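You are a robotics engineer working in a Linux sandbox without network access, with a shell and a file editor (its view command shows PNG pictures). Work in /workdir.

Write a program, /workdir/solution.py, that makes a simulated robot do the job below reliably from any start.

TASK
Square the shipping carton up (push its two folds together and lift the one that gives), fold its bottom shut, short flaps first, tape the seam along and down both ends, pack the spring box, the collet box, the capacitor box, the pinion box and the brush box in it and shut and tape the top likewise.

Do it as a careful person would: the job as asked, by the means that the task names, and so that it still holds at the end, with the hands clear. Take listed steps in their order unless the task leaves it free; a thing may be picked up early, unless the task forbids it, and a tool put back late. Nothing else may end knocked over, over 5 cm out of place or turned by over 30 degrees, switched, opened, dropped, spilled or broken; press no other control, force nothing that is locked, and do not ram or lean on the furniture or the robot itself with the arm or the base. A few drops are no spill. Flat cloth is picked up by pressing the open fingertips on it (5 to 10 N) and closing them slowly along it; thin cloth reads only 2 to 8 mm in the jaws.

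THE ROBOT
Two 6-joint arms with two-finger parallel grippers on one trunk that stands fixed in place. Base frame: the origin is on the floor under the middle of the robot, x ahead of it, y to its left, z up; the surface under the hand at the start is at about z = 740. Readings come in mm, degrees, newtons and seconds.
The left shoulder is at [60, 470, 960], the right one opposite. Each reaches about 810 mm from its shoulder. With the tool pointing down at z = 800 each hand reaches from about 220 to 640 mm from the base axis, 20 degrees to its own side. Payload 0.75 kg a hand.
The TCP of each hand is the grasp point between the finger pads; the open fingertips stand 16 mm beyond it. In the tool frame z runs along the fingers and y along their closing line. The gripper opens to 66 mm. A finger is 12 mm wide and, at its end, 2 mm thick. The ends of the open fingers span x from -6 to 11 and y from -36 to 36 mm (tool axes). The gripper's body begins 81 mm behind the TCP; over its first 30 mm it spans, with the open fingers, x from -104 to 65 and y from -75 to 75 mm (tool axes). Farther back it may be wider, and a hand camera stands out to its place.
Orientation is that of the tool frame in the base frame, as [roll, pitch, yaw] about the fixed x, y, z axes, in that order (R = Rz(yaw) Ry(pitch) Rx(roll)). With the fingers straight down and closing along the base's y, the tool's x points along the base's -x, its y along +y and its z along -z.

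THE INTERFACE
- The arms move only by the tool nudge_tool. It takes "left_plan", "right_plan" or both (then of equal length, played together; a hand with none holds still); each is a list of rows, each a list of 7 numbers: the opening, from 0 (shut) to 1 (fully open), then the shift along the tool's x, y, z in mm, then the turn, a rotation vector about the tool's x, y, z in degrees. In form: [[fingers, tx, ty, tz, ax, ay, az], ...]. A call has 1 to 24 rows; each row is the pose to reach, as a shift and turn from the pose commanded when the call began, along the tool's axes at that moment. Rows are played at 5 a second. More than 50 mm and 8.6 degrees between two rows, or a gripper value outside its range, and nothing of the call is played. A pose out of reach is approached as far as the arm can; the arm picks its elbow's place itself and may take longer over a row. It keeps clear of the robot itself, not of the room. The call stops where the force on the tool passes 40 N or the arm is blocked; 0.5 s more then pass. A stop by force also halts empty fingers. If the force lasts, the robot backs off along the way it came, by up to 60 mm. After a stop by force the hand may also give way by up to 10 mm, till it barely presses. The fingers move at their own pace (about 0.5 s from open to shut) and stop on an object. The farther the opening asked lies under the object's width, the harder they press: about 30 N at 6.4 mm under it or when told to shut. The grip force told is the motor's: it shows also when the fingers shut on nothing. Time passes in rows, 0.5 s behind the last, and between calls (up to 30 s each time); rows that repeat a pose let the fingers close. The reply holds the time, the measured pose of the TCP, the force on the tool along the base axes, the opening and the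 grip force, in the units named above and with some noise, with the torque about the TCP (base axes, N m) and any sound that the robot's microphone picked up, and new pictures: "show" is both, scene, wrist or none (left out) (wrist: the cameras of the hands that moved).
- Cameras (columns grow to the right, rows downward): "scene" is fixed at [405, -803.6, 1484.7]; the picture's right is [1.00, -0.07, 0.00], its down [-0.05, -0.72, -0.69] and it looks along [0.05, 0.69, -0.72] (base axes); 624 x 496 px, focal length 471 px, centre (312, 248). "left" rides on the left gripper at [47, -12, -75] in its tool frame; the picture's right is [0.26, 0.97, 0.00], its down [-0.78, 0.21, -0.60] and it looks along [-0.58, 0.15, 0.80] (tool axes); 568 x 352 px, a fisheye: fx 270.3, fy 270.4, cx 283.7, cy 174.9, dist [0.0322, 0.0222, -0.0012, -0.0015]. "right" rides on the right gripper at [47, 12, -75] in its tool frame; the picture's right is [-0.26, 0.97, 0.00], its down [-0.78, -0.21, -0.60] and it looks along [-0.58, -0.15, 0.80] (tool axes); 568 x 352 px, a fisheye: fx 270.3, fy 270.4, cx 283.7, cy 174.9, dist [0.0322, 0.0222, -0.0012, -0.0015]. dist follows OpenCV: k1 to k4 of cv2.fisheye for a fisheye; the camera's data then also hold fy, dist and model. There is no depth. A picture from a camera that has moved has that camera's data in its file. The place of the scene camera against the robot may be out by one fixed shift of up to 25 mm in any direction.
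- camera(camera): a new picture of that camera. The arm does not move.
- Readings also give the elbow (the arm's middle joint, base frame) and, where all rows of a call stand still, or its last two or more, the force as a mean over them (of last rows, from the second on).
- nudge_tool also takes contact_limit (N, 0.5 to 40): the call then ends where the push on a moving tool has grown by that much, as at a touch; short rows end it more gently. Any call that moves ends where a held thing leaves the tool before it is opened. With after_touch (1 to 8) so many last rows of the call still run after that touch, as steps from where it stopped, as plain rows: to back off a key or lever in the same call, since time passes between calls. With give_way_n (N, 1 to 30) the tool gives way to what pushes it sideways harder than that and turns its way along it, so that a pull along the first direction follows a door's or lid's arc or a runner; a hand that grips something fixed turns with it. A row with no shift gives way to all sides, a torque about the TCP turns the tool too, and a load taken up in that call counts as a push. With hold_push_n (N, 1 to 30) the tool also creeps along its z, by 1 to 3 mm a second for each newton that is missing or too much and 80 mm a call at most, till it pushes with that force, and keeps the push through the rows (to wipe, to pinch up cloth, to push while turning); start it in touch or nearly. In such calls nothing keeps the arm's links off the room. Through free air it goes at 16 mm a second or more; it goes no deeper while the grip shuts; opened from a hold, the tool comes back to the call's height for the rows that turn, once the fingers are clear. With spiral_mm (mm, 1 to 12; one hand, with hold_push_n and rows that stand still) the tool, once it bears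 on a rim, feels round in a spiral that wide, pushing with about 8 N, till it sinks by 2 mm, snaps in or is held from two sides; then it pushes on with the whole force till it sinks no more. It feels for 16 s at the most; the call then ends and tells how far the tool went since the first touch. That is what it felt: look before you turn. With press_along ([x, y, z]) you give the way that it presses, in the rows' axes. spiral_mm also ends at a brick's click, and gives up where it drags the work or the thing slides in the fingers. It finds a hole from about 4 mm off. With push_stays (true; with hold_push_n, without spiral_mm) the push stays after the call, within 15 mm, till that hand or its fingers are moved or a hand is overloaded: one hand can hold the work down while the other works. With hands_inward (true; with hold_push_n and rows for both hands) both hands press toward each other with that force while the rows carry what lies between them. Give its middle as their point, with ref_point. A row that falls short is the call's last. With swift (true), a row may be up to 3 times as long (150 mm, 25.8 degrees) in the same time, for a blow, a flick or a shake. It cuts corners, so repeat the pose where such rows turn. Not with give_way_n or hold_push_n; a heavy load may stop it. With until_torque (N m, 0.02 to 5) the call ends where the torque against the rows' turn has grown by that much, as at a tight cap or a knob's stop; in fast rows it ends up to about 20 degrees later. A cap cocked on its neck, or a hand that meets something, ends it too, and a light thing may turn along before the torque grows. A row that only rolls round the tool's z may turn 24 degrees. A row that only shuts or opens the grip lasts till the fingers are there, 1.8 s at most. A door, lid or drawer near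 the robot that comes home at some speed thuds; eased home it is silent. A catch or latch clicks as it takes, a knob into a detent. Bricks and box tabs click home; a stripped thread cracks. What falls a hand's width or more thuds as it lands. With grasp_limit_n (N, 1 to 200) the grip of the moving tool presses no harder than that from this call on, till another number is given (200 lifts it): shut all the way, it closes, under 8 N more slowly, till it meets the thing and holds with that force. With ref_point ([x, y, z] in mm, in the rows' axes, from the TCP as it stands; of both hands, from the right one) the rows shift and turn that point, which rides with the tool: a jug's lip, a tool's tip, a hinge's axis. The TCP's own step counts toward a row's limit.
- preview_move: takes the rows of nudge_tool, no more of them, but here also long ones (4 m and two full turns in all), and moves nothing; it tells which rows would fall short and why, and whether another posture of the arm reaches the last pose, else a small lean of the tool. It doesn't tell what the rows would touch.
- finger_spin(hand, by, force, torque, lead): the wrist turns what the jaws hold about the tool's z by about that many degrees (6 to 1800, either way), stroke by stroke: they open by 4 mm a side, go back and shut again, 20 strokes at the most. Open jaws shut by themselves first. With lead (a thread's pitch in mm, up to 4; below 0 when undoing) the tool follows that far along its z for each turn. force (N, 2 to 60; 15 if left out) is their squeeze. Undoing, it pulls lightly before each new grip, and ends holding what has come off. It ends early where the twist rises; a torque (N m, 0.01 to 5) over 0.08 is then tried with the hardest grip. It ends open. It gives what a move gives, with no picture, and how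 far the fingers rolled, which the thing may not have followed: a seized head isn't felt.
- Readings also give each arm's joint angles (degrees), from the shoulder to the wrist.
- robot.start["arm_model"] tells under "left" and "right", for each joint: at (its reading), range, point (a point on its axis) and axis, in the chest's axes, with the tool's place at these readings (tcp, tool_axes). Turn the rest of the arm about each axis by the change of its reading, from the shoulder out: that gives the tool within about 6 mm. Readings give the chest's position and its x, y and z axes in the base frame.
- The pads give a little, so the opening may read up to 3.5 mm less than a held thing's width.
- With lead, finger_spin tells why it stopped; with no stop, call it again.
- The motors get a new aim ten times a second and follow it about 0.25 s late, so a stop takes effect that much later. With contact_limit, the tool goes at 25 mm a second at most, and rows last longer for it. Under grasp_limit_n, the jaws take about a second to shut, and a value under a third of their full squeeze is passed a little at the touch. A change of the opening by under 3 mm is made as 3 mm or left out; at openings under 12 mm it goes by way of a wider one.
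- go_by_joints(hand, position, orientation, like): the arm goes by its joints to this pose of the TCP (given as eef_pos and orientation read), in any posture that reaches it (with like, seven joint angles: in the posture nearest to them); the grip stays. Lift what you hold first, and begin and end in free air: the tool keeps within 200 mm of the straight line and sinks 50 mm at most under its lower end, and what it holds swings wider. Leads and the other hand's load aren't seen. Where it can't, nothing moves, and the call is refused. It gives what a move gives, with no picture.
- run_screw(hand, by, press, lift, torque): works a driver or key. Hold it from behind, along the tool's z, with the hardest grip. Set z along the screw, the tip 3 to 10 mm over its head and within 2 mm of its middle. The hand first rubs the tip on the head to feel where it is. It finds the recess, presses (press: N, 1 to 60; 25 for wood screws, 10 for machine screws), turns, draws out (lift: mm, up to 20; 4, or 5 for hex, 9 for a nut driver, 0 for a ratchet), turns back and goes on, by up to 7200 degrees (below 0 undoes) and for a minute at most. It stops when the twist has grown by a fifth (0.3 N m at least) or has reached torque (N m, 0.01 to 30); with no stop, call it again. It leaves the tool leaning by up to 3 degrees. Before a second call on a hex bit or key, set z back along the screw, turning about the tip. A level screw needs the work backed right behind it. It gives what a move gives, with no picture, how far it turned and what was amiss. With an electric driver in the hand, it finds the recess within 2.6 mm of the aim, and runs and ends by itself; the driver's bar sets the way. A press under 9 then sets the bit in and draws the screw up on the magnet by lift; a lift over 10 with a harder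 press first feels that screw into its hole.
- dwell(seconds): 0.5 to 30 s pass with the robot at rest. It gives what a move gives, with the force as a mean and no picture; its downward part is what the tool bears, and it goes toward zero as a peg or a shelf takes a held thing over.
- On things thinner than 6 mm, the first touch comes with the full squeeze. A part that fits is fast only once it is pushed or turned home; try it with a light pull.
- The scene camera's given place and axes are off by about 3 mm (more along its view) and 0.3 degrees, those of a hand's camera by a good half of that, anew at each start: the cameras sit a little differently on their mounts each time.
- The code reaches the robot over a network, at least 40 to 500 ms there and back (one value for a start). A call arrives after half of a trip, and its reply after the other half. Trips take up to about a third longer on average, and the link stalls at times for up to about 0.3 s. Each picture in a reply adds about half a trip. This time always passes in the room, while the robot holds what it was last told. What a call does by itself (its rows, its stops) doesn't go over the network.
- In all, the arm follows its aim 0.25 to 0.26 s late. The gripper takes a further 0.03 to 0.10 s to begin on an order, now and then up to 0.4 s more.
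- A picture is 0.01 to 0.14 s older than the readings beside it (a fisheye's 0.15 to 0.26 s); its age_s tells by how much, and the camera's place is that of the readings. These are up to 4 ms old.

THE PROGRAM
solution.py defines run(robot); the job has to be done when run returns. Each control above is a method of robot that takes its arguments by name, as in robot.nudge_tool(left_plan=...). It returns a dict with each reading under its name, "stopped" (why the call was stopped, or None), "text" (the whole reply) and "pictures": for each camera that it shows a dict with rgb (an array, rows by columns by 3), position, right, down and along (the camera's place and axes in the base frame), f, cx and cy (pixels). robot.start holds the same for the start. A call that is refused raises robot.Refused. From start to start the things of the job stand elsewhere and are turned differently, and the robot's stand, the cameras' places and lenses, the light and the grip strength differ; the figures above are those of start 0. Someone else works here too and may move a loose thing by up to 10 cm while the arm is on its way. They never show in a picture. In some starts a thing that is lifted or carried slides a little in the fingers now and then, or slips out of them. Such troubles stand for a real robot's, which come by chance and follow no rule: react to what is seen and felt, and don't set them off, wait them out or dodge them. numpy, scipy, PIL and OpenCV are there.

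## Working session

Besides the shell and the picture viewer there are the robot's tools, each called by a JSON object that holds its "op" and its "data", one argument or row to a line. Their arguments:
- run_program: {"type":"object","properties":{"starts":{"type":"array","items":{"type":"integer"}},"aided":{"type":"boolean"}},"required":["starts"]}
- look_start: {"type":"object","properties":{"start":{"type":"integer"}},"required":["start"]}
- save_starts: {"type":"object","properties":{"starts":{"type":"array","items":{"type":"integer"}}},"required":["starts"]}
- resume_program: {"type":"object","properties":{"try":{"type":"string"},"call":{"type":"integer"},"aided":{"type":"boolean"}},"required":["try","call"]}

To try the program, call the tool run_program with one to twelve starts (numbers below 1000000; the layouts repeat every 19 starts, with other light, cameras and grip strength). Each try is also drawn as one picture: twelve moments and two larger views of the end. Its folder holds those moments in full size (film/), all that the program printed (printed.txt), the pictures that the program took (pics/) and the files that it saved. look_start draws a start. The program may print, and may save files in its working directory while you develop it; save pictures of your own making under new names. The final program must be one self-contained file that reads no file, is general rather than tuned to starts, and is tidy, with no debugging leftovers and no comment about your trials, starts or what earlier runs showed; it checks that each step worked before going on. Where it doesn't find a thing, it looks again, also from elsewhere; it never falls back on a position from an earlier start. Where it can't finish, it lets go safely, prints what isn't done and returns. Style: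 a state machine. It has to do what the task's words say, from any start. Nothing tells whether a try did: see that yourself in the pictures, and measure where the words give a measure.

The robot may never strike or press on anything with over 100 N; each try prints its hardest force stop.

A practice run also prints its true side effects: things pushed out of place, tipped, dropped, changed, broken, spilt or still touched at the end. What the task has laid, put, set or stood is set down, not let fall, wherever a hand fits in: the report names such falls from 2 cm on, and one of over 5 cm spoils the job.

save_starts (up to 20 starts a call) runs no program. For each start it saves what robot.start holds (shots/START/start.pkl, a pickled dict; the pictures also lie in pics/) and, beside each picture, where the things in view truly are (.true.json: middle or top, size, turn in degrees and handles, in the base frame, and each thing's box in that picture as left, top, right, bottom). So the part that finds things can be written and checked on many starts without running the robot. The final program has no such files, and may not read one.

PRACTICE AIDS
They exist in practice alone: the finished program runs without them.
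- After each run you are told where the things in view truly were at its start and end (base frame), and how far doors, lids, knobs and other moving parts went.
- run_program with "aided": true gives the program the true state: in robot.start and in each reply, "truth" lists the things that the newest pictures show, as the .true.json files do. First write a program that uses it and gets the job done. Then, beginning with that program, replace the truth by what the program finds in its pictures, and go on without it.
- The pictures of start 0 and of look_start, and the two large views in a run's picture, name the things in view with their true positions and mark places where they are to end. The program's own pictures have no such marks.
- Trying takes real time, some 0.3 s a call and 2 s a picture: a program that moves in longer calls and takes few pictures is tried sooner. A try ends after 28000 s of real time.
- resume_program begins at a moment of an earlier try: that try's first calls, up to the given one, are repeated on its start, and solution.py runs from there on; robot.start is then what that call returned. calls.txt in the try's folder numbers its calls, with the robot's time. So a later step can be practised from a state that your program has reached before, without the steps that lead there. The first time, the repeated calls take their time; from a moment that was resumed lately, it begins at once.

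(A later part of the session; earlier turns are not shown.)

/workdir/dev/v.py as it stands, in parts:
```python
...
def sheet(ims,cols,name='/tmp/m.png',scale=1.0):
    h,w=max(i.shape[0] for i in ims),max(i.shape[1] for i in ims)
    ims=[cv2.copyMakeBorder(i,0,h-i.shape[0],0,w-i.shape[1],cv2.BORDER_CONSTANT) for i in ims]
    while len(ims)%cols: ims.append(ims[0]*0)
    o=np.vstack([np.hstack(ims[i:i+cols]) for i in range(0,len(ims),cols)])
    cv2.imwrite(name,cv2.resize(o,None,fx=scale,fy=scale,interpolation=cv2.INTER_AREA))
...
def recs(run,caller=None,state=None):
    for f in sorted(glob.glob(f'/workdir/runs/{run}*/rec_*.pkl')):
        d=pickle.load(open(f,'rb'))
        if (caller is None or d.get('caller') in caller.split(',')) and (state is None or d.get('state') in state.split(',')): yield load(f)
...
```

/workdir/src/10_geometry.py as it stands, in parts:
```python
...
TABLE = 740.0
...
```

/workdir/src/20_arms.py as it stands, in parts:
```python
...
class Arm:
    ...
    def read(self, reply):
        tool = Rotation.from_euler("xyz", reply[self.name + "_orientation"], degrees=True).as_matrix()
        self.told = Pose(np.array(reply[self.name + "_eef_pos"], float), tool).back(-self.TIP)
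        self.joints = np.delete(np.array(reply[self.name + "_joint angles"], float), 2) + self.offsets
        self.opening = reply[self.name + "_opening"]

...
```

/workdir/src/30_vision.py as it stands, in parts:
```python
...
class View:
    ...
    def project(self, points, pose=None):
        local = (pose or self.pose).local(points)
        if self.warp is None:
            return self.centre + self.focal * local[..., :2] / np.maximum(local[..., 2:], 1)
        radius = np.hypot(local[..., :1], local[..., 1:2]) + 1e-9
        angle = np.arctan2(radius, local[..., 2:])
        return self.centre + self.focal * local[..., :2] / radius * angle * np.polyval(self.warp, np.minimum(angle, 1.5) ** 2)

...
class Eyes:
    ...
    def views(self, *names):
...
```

{"op": "run_program", "data": {
  "starts": [0,5,12],
  "aided": true
}}

```text
start 0: the program ran to its end; ended at 281 s after 129 calls; force stops 0; side effects: sp springs on the floor; sp springs was dropped, not set down; picture: runs/087_start0/film.png
truly, at the start (base frame, mm): shipping carton middle [422.0, -254.0, 742.0], turned -56.0 degrees; spring box middle [583.0, 19.0, 753.0], turned 175.0 degrees; shipping carton inside top [387.0, -278.0, 818.0], turned -56.0 degrees; collet box middle [509.0, 152.0, 755.0], turned 123.0 degrees; capacitor box middle [377.0, 64.0, 756.0], turned 170.0 degrees; pinion box middle [358.0, 172.0, 758.0], turned -117.0 degrees; brush box middle [491.0, -15.0, 752.0], turned 129.0 degrees; shipping carton left bottom flap middle [334.0, -271.0, 748.0], turned to 0.0 degrees (shut 90.0, open 0.0); shipping carton front bottom flap middle [350.0, -302.0, 742.0], turned to 0.0 degrees (shut 90.0, open 0.0); shipping carton left wall middle [402.0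, -225.0, 748.0], turned to 2.0 degrees (shut 90.0, open 0.0); shipping carton left top flap middle [471.0, -179.0, 748.0], turned to 0.0 degrees (shut 90.0, open 0.0); shipping carton front top flap middle [494.0, -206.0, 742.0], turned to 0.0 degrees (shut 90.0, open 0.0); shipping carton back bottom flap middle [433.0, -427.0, 751.0], turned to 0.0 degrees (shut 90.0, open 0.0); shipping carton back wall middle [505.0, -379.0, 751.0], turned to 178.0 degrees (shut 90.0, open 0.0); shipping carton right bottom flap middle [456.0, -454.0, 744.0], turned to -0.0 degrees (shut 90.0, open 0.0); shipping carton right wall middle [524.0, -408.0, 744.0], turned to 2.0 degrees (shut 90.0, open 0.0)
truly, at the end (base frame, mm): shipping carton middle [422.0, -254.0, 742.0], turned -56.0 degrees; shipping carton inside top [387.0, -278.0, 818.0], turned -56.0 degrees; collet box middle [509.0, 152.0, 755.0], turned 123.0 degrees; capacitor box middle [411.0, 243.0, 756.0], turned 180.0 degrees; pinion box middle [358.0, 172.0, 758.0], turned -117.0 degrees; brush box middle [491.0, -15.0, 752.0], turned 129.0 degrees; shipping carton back bottom flap middle [433.0, -427.0, 751.0], turned to 0.0 degrees (shut 90.0, open 0.0); shipping carton front bottom flap middle [350.0, -302.0, 742.0], turned to 0.0 degrees (shut 90.0, open 0.0); shipping carton left bottom flap middle [334.0, -271.0, 748.0], turned to 0.0 degrees (shut 90.0, open 0.0); shipping carton right bottom flap middle [456.0, -454.0, 744.0], turned to -0.0 degrees (shut 90.0, open 0.0); shipping carton back wall middle [505.0, -379.0, 751.0], turned to 178.0 degrees (shut 90.0, open 0.0); shipping carton left wall middle [402.0, -225.0, 748.0], turned to 2.0 degrees (shut 90.0, open 0.0); shipping carton right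 wall middle [524.0, -408.0, 744.0], turned to 2.0 degrees (shut 90.0, open 0.0); shipping carton back top flap middle [577.0, -331.0, 751.0], turned to 0.0 degrees (shut 90.0, open 0.0); shipping carton front top flap middle [494.0, -206.0, 742.0], turned to 0.0 degrees (shut 90.0, open 0.0); shipping carton left top flap middle [471.0, -179.0, 748.0], turned to 0.0 degrees (shut 90.0, open 0.0)
truly, parts that move: shipping carton left bottom flap turns from 90 (shut) to 0 (open) degrees: 0 at the start, 0 to 0 on the way, 0 at the end; shipping carton front bottom flap turns from 90 (shut) to 0 (open) degrees: 0 at the start, 0 to 0 on the way, 0 at the end; shipping carton left wall turns from 90 (shut) to 0 (open) degrees: 2 at the start, 2 to 2 on the way, 2 at the end; shipping carton left top flap turns from 90 (shut) to 0 (open) degrees: 0 at the start, 0 to 0 on the way, 0 at the end; shipping carton front top flap turns from 90 (shut) to 0 (open) degrees: 0 at the start, 0 to 0 on the way, 0 at the end; shipping carton back bottom flap turns from 90 (shut) to 0 (open) degrees: 0 at the start, 0 to 0 on the way, 0 at the end; shipping carton back wall turns from 90 (shut) to 0 (open) degrees: 178 at the start, 178 to 178 on the way, 178 at the end; shipping carton right bottom flap turns from 90 (shut) to 0 (open) degrees: -0 at the start, -0 to -0 on the way, -0 at the end
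== #0 t=0 r=0 survey
   locate 0.97 d[6 6 0] y-0 w-0 b0/0/0/0  C[ 464 -317  747] y-56 t1 w2 b-0/0/0/0 
   locate 0.97 d[6 5 0] y-0 w-0 b0/0/0/0  C[ 464 -317  747] y-56 t1 w2 b-0/0/0/0 
   calibrate gauge [-5.9 -1.4  0.3] [-0.4  0.2 -0.5  2.3  1.   4.7] [ 2.3  2.8 -0.2] [-0.   0.2 -0.1 -0.4  2.  -3. ] [-1.  -1.9  0.3] 
== #37 t=102 r=51 seek
   find gun 0.95 d[ 0 -2  0] y-0 
   find spr 0.93 d[ 1 -1  0] y-1 
   find col 0.95 d[ 4 -4  0] y1 
   find cap 0.82 d[ 0 -4  0] y1 
   find pin 0.86 d[3 1 0] y-1 
   find bru 0.90 d[ 3 -2  0] y1 
== #43 t=114 r=61 clear
   locate cap 0.92 d[ 3 -1  0] y0 
#50 ('picked', 'capacitor', (0, 0, 0)) l[0 1 1]o44 C[ 458 -318  747] y-56 t0 w2 b-0/0/0/0
#59 ('down', 'capacitor') l[0 1 2]o44 C[ 458 -318  746] y-56 t0 w2 b-0/0/0/0 box[-494   10 -267] y-34 t0
   locate cap 0.92 d[ 6 -1  0] y-0 
== #64 t=159 r=90 clear
   locate spr 0.89 d[ 2 -2  0] y-0 
#74 ('picked', 'spring', (0, 35, -12)) l[ 4 -1  3]o40 C[ 457 -318  747] y-56 t0 w2 b0/0/0/0
#79 ('down', 'spring') l[-2  0  0]o40 C[ 458 -318  748] y-56 t1 w2 b-0/0/0/0 box[-572   -5 -313] y-30 t1
   locate spr 0.18 d[ 13  10 740] y25 
== #84 t=207 r=121 seek
   find spring none 
seek: a box is not in sight
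== #90 t=217 r=132 seek
   find spring none 
seek: a box is not in sight
== #95 t=223 r=139 seek
   find spring none 
seek: a box is not in sight
== #102 t=238 r=149 seek
   find spring none 
seek: a box is not in sight
== #107 t=245 r=155 seek
   find spring none 
seek: a box is not in sight
== #112 t=252 r=160 seek
   find spring none 
seek: a box is not in sight
== #117 t=258 r=167 seek
   find spring none 
seek: a box is not in sight
== #124 t=273 r=175 seek
   find spring none 
seek: a box is not in sight
Giving up at 'seek': the bottom is not shut and taped; the spring box is not packed; the collet box is not packed; the capacitor box is not packed; the pinion box is not packed; the brush box is not packed; the top is not shut and taped.
end r=182 cpu=8

start 5: the program ran to its end; ended at 478 s after 209 calls; force stops 0; side effects: none; picture: runs/087_start5/film.png
truly, at the start (base frame, mm): shipping carton middle [411.0, -121.0, 742.0], turned -48.0 degrees; spring box middle [374.0, 194.0, 753.0], turned 61.0 degrees; shipping carton inside top [380.0, -150.0, 818.0], turned -48.0 degrees; collet box middle [292.0, 251.0, 755.0], turned -73.0 degrees; capacitor box middle [305.0, 105.0, 756.0], turned 89.0 degrees; pinion box middle [607.0, 109.0, 758.0], turned -51.0 degrees; brush box middle [522.0, 89.0, 752.0], turned -60.0 degrees; shipping carton left bottom flap middle [326.0, -151.0, 748.0], turned to 0.0 degrees (shut 90.0, open 0.0); shipping carton left wall middle [387.0, -95.0, 748.0], turned to 2.0 degrees (shut 90.0, open 0.0); shipping carton front bottom flap middle [347.0, -179.0, 742.0], turned to 0.0 degrees (shut 90.0, open 0.0); shipping carton left top flap middle [448.0, -40.0, 748.0], turned to 0.0 degrees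 (shut 90.0, open 0.0); shipping carton front top flap middle [474.0, -63.0, 742.0], turned to 0.0 degrees (shut 90.0, open 0.0); shipping carton back bottom flap middle [448.0, -290.0, 751.0], turned to 0.0 degrees (shut 90.0, open 0.0); shipping carton back wall middle [512.0, -232.0, 751.0], turned to 178.0 degrees (shut 90.0, open 0.0); shipping carton right bottom flap middle [475.0, -313.0, 744.0], turned to -0.0 degrees (shut 90.0, open 0.0); shipping carton back top flap middle [576.0, -174.0, 751.0], turned to 0.0 degrees (shut 90.0, open 0.0)
truly, at the end (base frame, mm): spring box middle [482.0, 338.0, 753.0], turned 1.0 degrees; shipping carton inside top [397.0, 23.0, 819.0], turned -81.0 degrees; collet box middle [292.0, 251.0, 755.0], turned -73.0 degrees; pinion box middle [607.0, 109.0, 758.0], turned -51.0 degrees; brush box middle [487.0, 249.0, 752.0], turned -180.0 degrees; red tape gun middle [507.0, -456.0, 769.0], turned 20.0 degrees; shipping carton left wall middle [433.0, 64.0, 748.0], turned to 2.0 degrees (shut 90.0, open 0.0); shipping carton left bottom flap middle [352.0, 52.0, 748.0], turned to 0.2 degrees (shut 90.0, open 0.0); shipping carton left top flap middle [515.0, 76.0, 748.0], turned to 0.2 degrees (shut 90.0, open 0.0); shipping carton front bottom flap middle [353.0, 16.0, 742.0], turned to -0.0 degrees (shut 90.0, open 0.0); shipping carton front top flap middle [524.0, 42.0, 742.0], turned to -0.0 degrees (shut 90.0, open 0.0); shipping carton back wall middle [461.0, -119.0, 751.0], turned to 178.0 degrees (shut 90.0, open 0.0); shipping carton back bottom flap middle [375.0, -132.0, 751.0], turned to 0.1 degrees (shut 90.0, open 0.0); shipping carton back top flap middle [546.0, -106.0, 751.0], turned to 0.1 degrees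 (shut 90.0, open 0.0); shipping carton right bottom flap middle [385.0, -166.0, 744.0], turned to -0.0 degrees (shut 90.0, open 0.0); shipping carton right wall middle [466.0, -154.0, 744.0], turned to 2.0 degrees (shut 90.0, open 0.0)
truly, parts that move: shipping carton left bottom flap turns from 90 (shut) to 0 (open) degrees: 0 at the start, 0 to 0.2 on the way, 0.2 at the end; shipping carton left wall turns from 90 (shut) to 0 (open) degrees: 2 at the start, 2 to 2 on the way, 2 at the end; shipping carton front bottom flap turns from 90 (shut) to 0 (open) degrees: 0 at the start, 0 to 0.1 on the way, -0 at the end; shipping carton left top flap turns from 90 (shut) to 0 (open) degrees: 0 at the start, 0 to 0.2 on the way, 0.2 at the end; shipping carton front top flap turns from 90 (shut) to 0 (open) degrees: 0 at the start, 0 to 0.1 on the way, -0 at the end; shipping carton back bottom flap turns from 90 (shut) to 0 (open) degrees: 0 at the start, 0 to 0.1 on the way, 0.1 at the end; shipping carton back wall turns from 90 (shut) to 0 (open) degrees: 178 at the start, 178 to 178 on the way, 178 at the end; shipping carton right bottom flap turns from 90 (shut) to 0 (open) degrees: -0 at the start, -0 to -0 on the way, -0 at the end
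 y-41 t1
   locate cap 0.92 d[8 0 0] y-1 
== #77 t=198 r=120 clear
   locate bru 0.86 d[ 6 -2  0] y-2 
#85 ('picked', 'brush', (0, -12, 0)) l[ 0  2 -3]o35 C[ 462 -184  747] y-48 t0 w2 b0/0/0/0
#93 ('down', 'brush') l[-1 -1 -3]o35 C[ 461 -184  747] y-48 t0 w2 b0/0/0/0 box[-298    6 -305] y-41 t1
   locate bru 0.88 d[ 9 -1  0] y-1 
== #98 t=248 r=154 slide
   locate 0.88 d[0 0 0] y-1 w0 b0/0/0/0  C[ 462 -184  747] y-48 t0 w2 b-0/0/0/0 
#107 [(20, -1), (10, -1)] l[-2  1  0]o0 r[-5  0  0]o0 C[ 462 -184  747] y-48 t1 w2 b0/0/0/0
#108 dragged l[ 0  4 -2]o0 r[1 0 2]o0 C[459 -84 747] y-77 t0 w2 b0/0/0/0
   carton 0.98 d[0 0 0] y-1 w0 b0/0/0/-0  C[459 -83 747] y-78 t0 w2 b0/0/0/0 
== #114 t=286 r=182 open_up
   locate 0.94 d[ 0 -1  0] y-1 w0 b0/0/0/-0  C[458 -83 746] y-78 t0 w2 b0/0/0/0 
#123 ('down', 22) l[-4  2  0]o2 r[0 5 4]o14 C[458 -83 746] y-78 t0 w2 b0/0/0/0
#124 ('touch', -15) l[2 4 0]o2 r[-7 15  1]o14 C[457 -76 747] y-79 t0 w2 b0/0/0/0
#125 ('touch', -18) l[0 0 0]o1 r[-2  3 -1]o15 C[456 -75 747] y-80 t0 w2 b0/0/0/0
open_up: the fingertips do not bear on both folds
   carton 0.99 d[ 1 -1  1] y-1 w0 b-1/2/1/0  C[450 -52 747] y-81 t0 w2 b-0/0/0/-0 
== #134 t=328 r=212 clear
   locate spr 0.55 d[7 3 0] y-2 
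clear: the spring box is not where it was
== #140 t=346 r=221 seek
   find spr 0.71 d[4 4 0] y-1 
== #145 t=353 r=228 clear
   locate spr 0.55 d[7 3 0] y-1 
#152 ('picked', 'spring', (0, 0, 0)) l[ 0  3 -2]o39 C[450 -52 747] y-81 t0 w2 b-1/0/0/-0 thud
#159 ('down', 'spring') l[-2 -1 -1]o39 C[450 -53 747] y-82 t0 w2 b-1/2/0/-0 box[-374    7  -89] y-7 t1
   locate spr 0.25 d[12 -1  0] y-2 
== #164 t=397 r=250 seek
   find spr 0.47 d[2 8 0] y-2 
seek: a box is not in sight
== #170 t=407 r=258 seek
   find spr 0.56 d[6 0 0] y-2 
seek: a box is not in sight
== #175 t=414 r=265 seek
   find spring none 
seek: a box is not in sight
== #182 t=431 r=274 seek
   find spring none 
seek: a box is not in sight
== #187 t=438 r=281 seek
   find spr 0.49 d[2 9 0] y-3 
seek: a box is not in sight
== #192 t=446 r=288 seek
   find spr 0.56 d[6 1 0] y-2 
seek: a box is not in sight
== #197 t=453 r=294 seek
   find spring none 
seek: a box is not in sight
== #204 t=469 r=304 seek
   find spring none 
seek: a box is not in sight
Giving up at 'seek': the bottom is not shut and taped; the spring box is not packed; the collet box is not packed; the capacitor box is not packed; the pinion box is not packed; the brush box is not packed; the top is not shut and taped.
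end r=310 cpu=19

start 12: the program ran to its end; ended at 231 s after 104 calls; force stops 0; side effects: sp springs on the floor; sp springs was dropped, not set down; picture: runs/087_start12/film.png
truly, at the start (base frame, mm): shipping carton middle [449.0, -268.0, 742.0], turned -82.0 degrees; spring box middle [457.0, 69.0, 753.0], turned 81.0 degrees; shipping carton inside top [407.0, -275.0, 818.0], turned -82.0 degrees; collet box middle [375.0, 127.0, 755.0], turned -21.0 degrees; capacitor box middle [316.0, 30.0, 756.0], turned 90.0 degrees; pinion box middle [400.0, -22.0, 758.0], turned 121.0 degrees; brush box middle [567.0, -12.0, 752.0], turned 170.0 degrees; shipping carton back wall middle [470.0, -417.0, 751.0], turned to 178.0 degrees (shut 90.0, open 0.0); shipping carton back bottom flap middle [385.0, -429.0, 751.0], turned to 0.0 degrees (shut 90.0, open 0.0); shipping carton back top flap middle [556.0, -404.0, 751.0], turned to 0.0 degrees (shut 90.0, open 0.0); shipping carton front bottom flap middle [363.0, -281.0, 742.0], turned to 0.0 degrees (shut 90.0, open 0.0); shipping carton left wall middle [444.0, -234.0, 748.0], turned to 2.0 degrees (shut 90.0, open 0.0); shipping carton left bottom flap middle [362.0, -246.0, 748.0], turned to 0.0 degrees (shut 90.0, open 0.0); shipping carton front top flap middle [534.0, -256.0, 742.0], turned to 0.0 degrees (shut 90.0, open 0.0); shipping carton left top flap middle [525.0, -222.0, 748.0], turned to 0.0 degrees (shut 90.0, open 0.0); red tape gun middle [676.0, -638.0, 769.0], turned 2.0 degrees
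truly, at the end (base frame, mm): shipping carton middle [449.0, -268.0, 742.0], turned -82.0 degrees; shipping carton inside top [407.0, -275.0, 818.0], turned -82.0 degrees; collet box middle [375.0, 127.0, 755.0], turned -21.0 degrees; capacitor box middle [316.0, 30.0, 756.0], turned 90.0 degrees; pinion box middle [400.0, -22.0, 758.0], turned 121.0 degrees; brush box middle [567.0, -12.0, 752.0], turned 170.0 degrees; shipping carton back bottom flap middle [385.0, -429.0, 751.0], turned to 0.0 degrees (shut 90.0, open 0.0); shipping carton front bottom flap middle [363.0, -281.0, 742.0], turned to 0.0 degrees (shut 90.0, open 0.0); shipping carton back wall middle [470.0, -417.0, 751.0], turned to 178.0 degrees (shut 90.0, open 0.0); shipping carton left bottom flap middle [362.0, -246.0, 748.0], turned to 0.0 degrees (shut 90.0, open 0.0); shipping carton left wall middle [444.0, -234.0, 748.0], turned to 2.0 degrees (shut 90.0, open 0.0); shipping carton back top flap middle [556.0, -404.0, 751.0], turned to 0.0 degrees (shut 90.0, open 0.0); shipping carton front top flap middle [534.0, -256.0, 742.0], turned to 0.0 degrees (shut 90.0, open 0.0); shipping carton left top flap middle [525.0, -222.0, 748.0], turned to 0.0 degrees (shut 90.0, open 0.0)
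truly, parts that move: shipping carton back wall turns from 90 (shut) to 0 (open) degrees: 178 at the start, 178 to 178 on the way, 178 at the end; shipping carton back bottom flap turns from 90 (shut) to 0 (open) degrees: 0 at the start, 0 to 0 on the way, 0 at the end; shipping carton back top flap turns from 90 (shut) to 0 (open) degrees: 0 at the start, 0 to 0 on the way, 0 at the end; shipping carton front bottom flap turns from 90 (shut) to 0 (open) degrees: 0 at the start, 0 to 0 on the way, 0 at the end; shipping carton left wall turns from 90 (shut) to 0 (open) degrees: 2 at the start, 2 to 2 on the way, 2 at the end; shipping carton left bottom flap turns from 90 (shut) to 0 (open) degrees: 0 at the start, 0 to 0 on the way, 0 at the end; shipping carton front top flap turns from 90 (shut) to 0 (open) degrees: 0 at the start, 0 to 0 on the way, 0 at the end; shipping carton left top flap turns from 90 (shut) to 0 (open) degrees: 0 at the start, 0 to 0 on the way, 0 at the end
== #0 t=0 r=0 survey
   locate 0.96 d[  6 -10   0] y-0 w0 b0/0/0/0  C[ 460 -343  747] y-82 t0 w2 b0/0/0/0 
   locate 0.96 d[ 6 -9  0] y-0 w0 b0/0/0/0  C[ 460 -343  747] y-82 t0 w2 b0/0/0/0 
   calibrate gauge [ 0.7 -3.2  0.3] [ 0.2  0.3 -0.5  0.6 -0.8  4.3] [ 1.9 -0.6 -1.5] [-0.7  0.  -0.   0.8 -0.1  1.7] [-1.1 -0.2  0.4] 
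== #34 t=93 r=46 seek
   find gun 0.98 d[ 1 -5  0] y-1 
   find spr 0.87 d[3 0 0] y-0 
   find col 0.96 d[ 4 -1  0] y-0 
   find cap 0.92 d[ 4 -2  0] y-1 
   find pin 0.84 d[ 2 -1  0] y2 
   find bru 0.95 d[ 2 -3  0] y-0 
== #40 t=105 r=54 clear
   locate spr 0.91 d[3 2 0] y-0 
#49 ('picked', 'spring', (0, 0, 0)) l[1 1 0]o39 C[ 460 -346  747] y-82 t0 w2 b0/0/0/0
#54 ('down', 'spring') l[-1  0  0]o39 C[ 461 -346  747] y-82 t0 w2 b0/0/0/0 box[-589    6  -27] y-8 t0
   locate spr 0.11 d[ 222 -268  733] y-14 
== #59 t=151 r=79 seek
   find spring none 
seek: a box is not in sight
== #65 t=161 r=86 seek
   find spring none 
seek: a box is not in sight
== #70 t=168 r=92 seek
   find spring none 
seek: a box is not in sight
== #77 t=184 r=102 seek
   find spring none 
seek: a box is not in sight
== #82 t=192 r=108 seek
   find spring none 
seek: a box is not in sight
== #87 t=200 r=116 seek
   find spring none 
seek: a box is not in sight
== #92 t=207 r=123 seek
   find spring none 
seek: a box is not in sight
== #99 t=223 r=134 seek
   find spring none 
seek: a box is not in sight
Giving up at 'seek': the bottom is not shut and taped; the spring box is not packed; the collet box is not packed; the capacitor box is not packed; the pinion box is not packed; the brush box is not packed; the top is not shut and taped.
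end r=142 cpu=7
```

```bash
cd /workdir; sed -n 1,22p runs/087_start5/printed.txt | cut -c1-150; cat > /tmp/t10.py <<'E'
exec(open('/workdir/dev/v.py').read())
ims=[]
for run in('087_start0','087_start5','087_start12'):
    r=next(recs(run,'seek'))
    for v in r.views[:2]:
        im=cv2.resize(np.ascontiguousarray(v.rgb[:,:,::-1]),None,fx=1.4,fy=1.4)
        for x in range(200,701,100):
            for y in range(-100,401,100):
                p=v.project(np.array([x,y,TABLE]))*1.4; cv2.circle(im,p.astype(int),2,(255,0,255),-1)
                if y==300 or x==300: cv2.putText(im,f'{x},{y}',p.astype(int),0,0.35,(255,255,255))
        ims.append(im)
sheet(ims,2,scale=0.9)
E
python /tmp/t10.py
```

```text
== #0 t=0 r=0 survey
   locate car 0.80 at [ 467. -189.  747.] ? 
   locate car 0.81 at [ 467. -190.  747.] ? 
   calibrate gauge [ 0.5 -7.4  0.3] [ 1.2 -0.   0.1 -0.  -3.5  2.4] [ 1.6 -0.  -0.5] [-1.3  0.4 -0.1  1.1  1.1 -4.9] [-1.1 -0.6  2.5] 
== #35 t=96 r=49 seek
   find gun 0.80 d[-4 -2  0] y0 4s
   find spr 0.60 d[4 2 0] y-1 
   find col 0.90 d[7 6 0] y-6 
   find cap 0.96 d[3 2 0] y-1 
   find pin 0.62 d[2 2 7] y-5 
   find bru 0.88 d[5 0 0] y-2 
== #41 t=108 r=63 clear
   locate pin 0.29 d[-24  47   7] y-35 
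clear: the pinion box is not where it was
== #46 t=128 r=73 seek
   find pin 0.62 d[2 2 7] y-6 
== #51 t=136 r=80 clear
   locate pin 0.22 d[ 5 -1  7] y-1 
clear: the pinion box is not where it was
== #56 t=151 r=87 seek
   find pin 0.62 d[2 2 7] y-7 
== #61 t=159 r=95 clear
```

View /tmp/m.png

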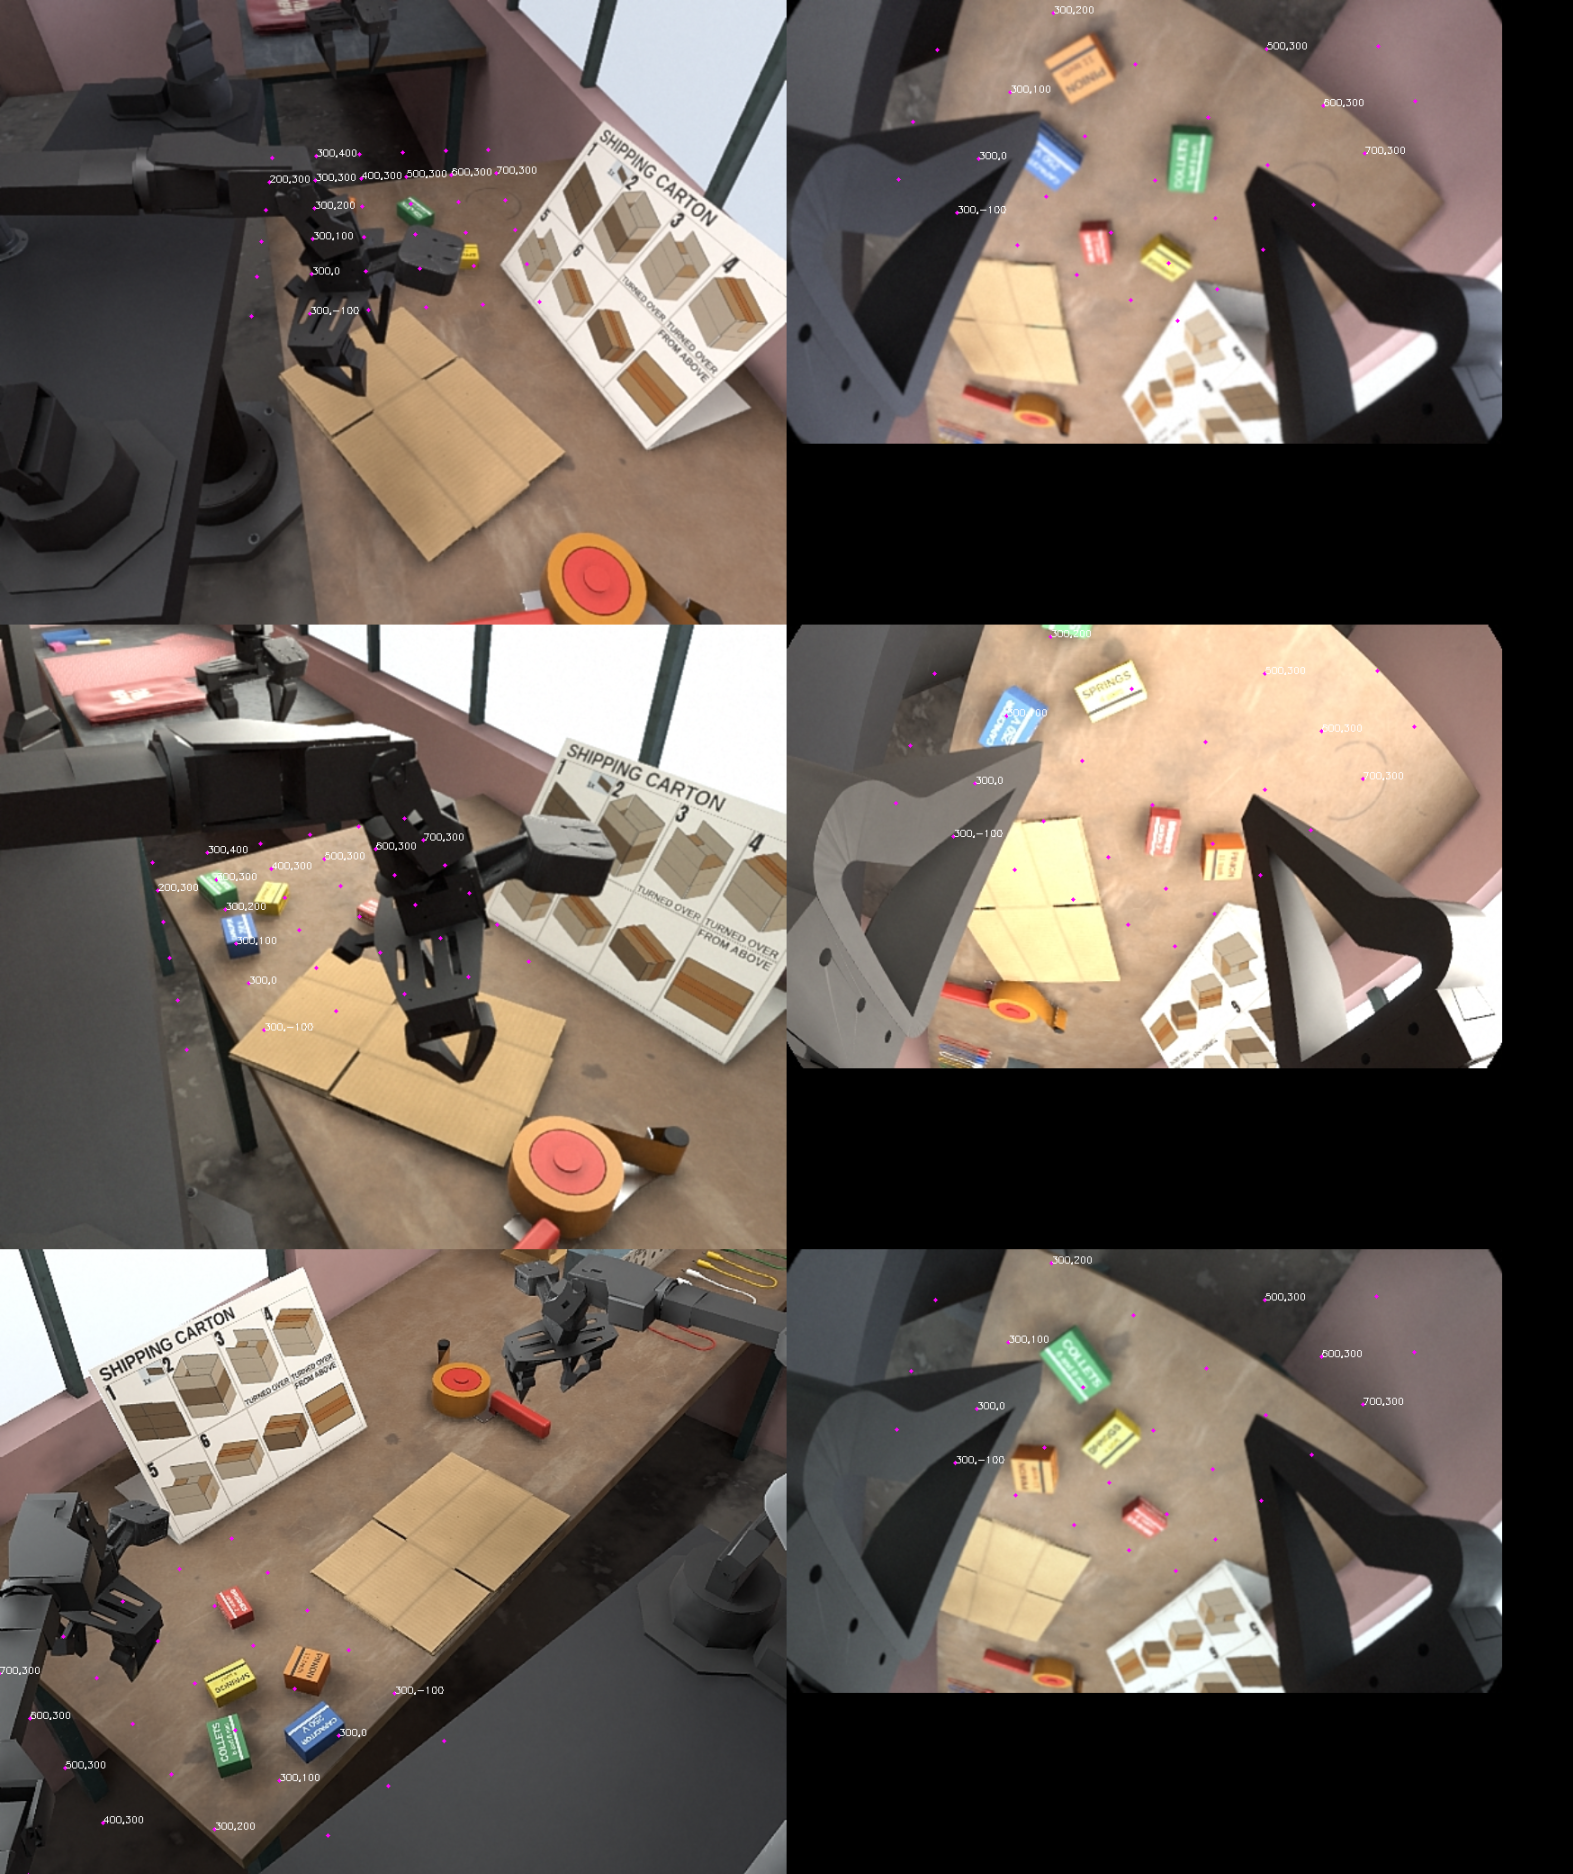

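```bash
cd /workdir; wc -l src/*.py dev/*.py
```

```text
   132 src/10_geometry.py
   121 src/15_things.py
   349 src/20_arms.py
   412 src/30_vision.py
   897 src/40_job.py
    22 dev/an1.py
    18 dev/an10.py
    19 dev/an11.py
    15 dev/an2.py
    36 dev/an3.py
    10 dev/an4.py
    14 dev/an5.py
     9 dev/an6.py
    25 dev/an7.py
    18 dev/an8.py
    23 dev/an9.py
    14 dev/build.py
     8 dev/crop.py
    46 dev/dry.py
    88 dev/dry2.py
    16 dev/ed.py
    15 dev/exp.py
   144 dev/harness.py
     6 dev/heard.py
   296 dev/lib.py
    14 dev/mont.py
    15 dev/ortho.py
    56 dev/v.py
    46 dev/vis.py
  2884 total
```

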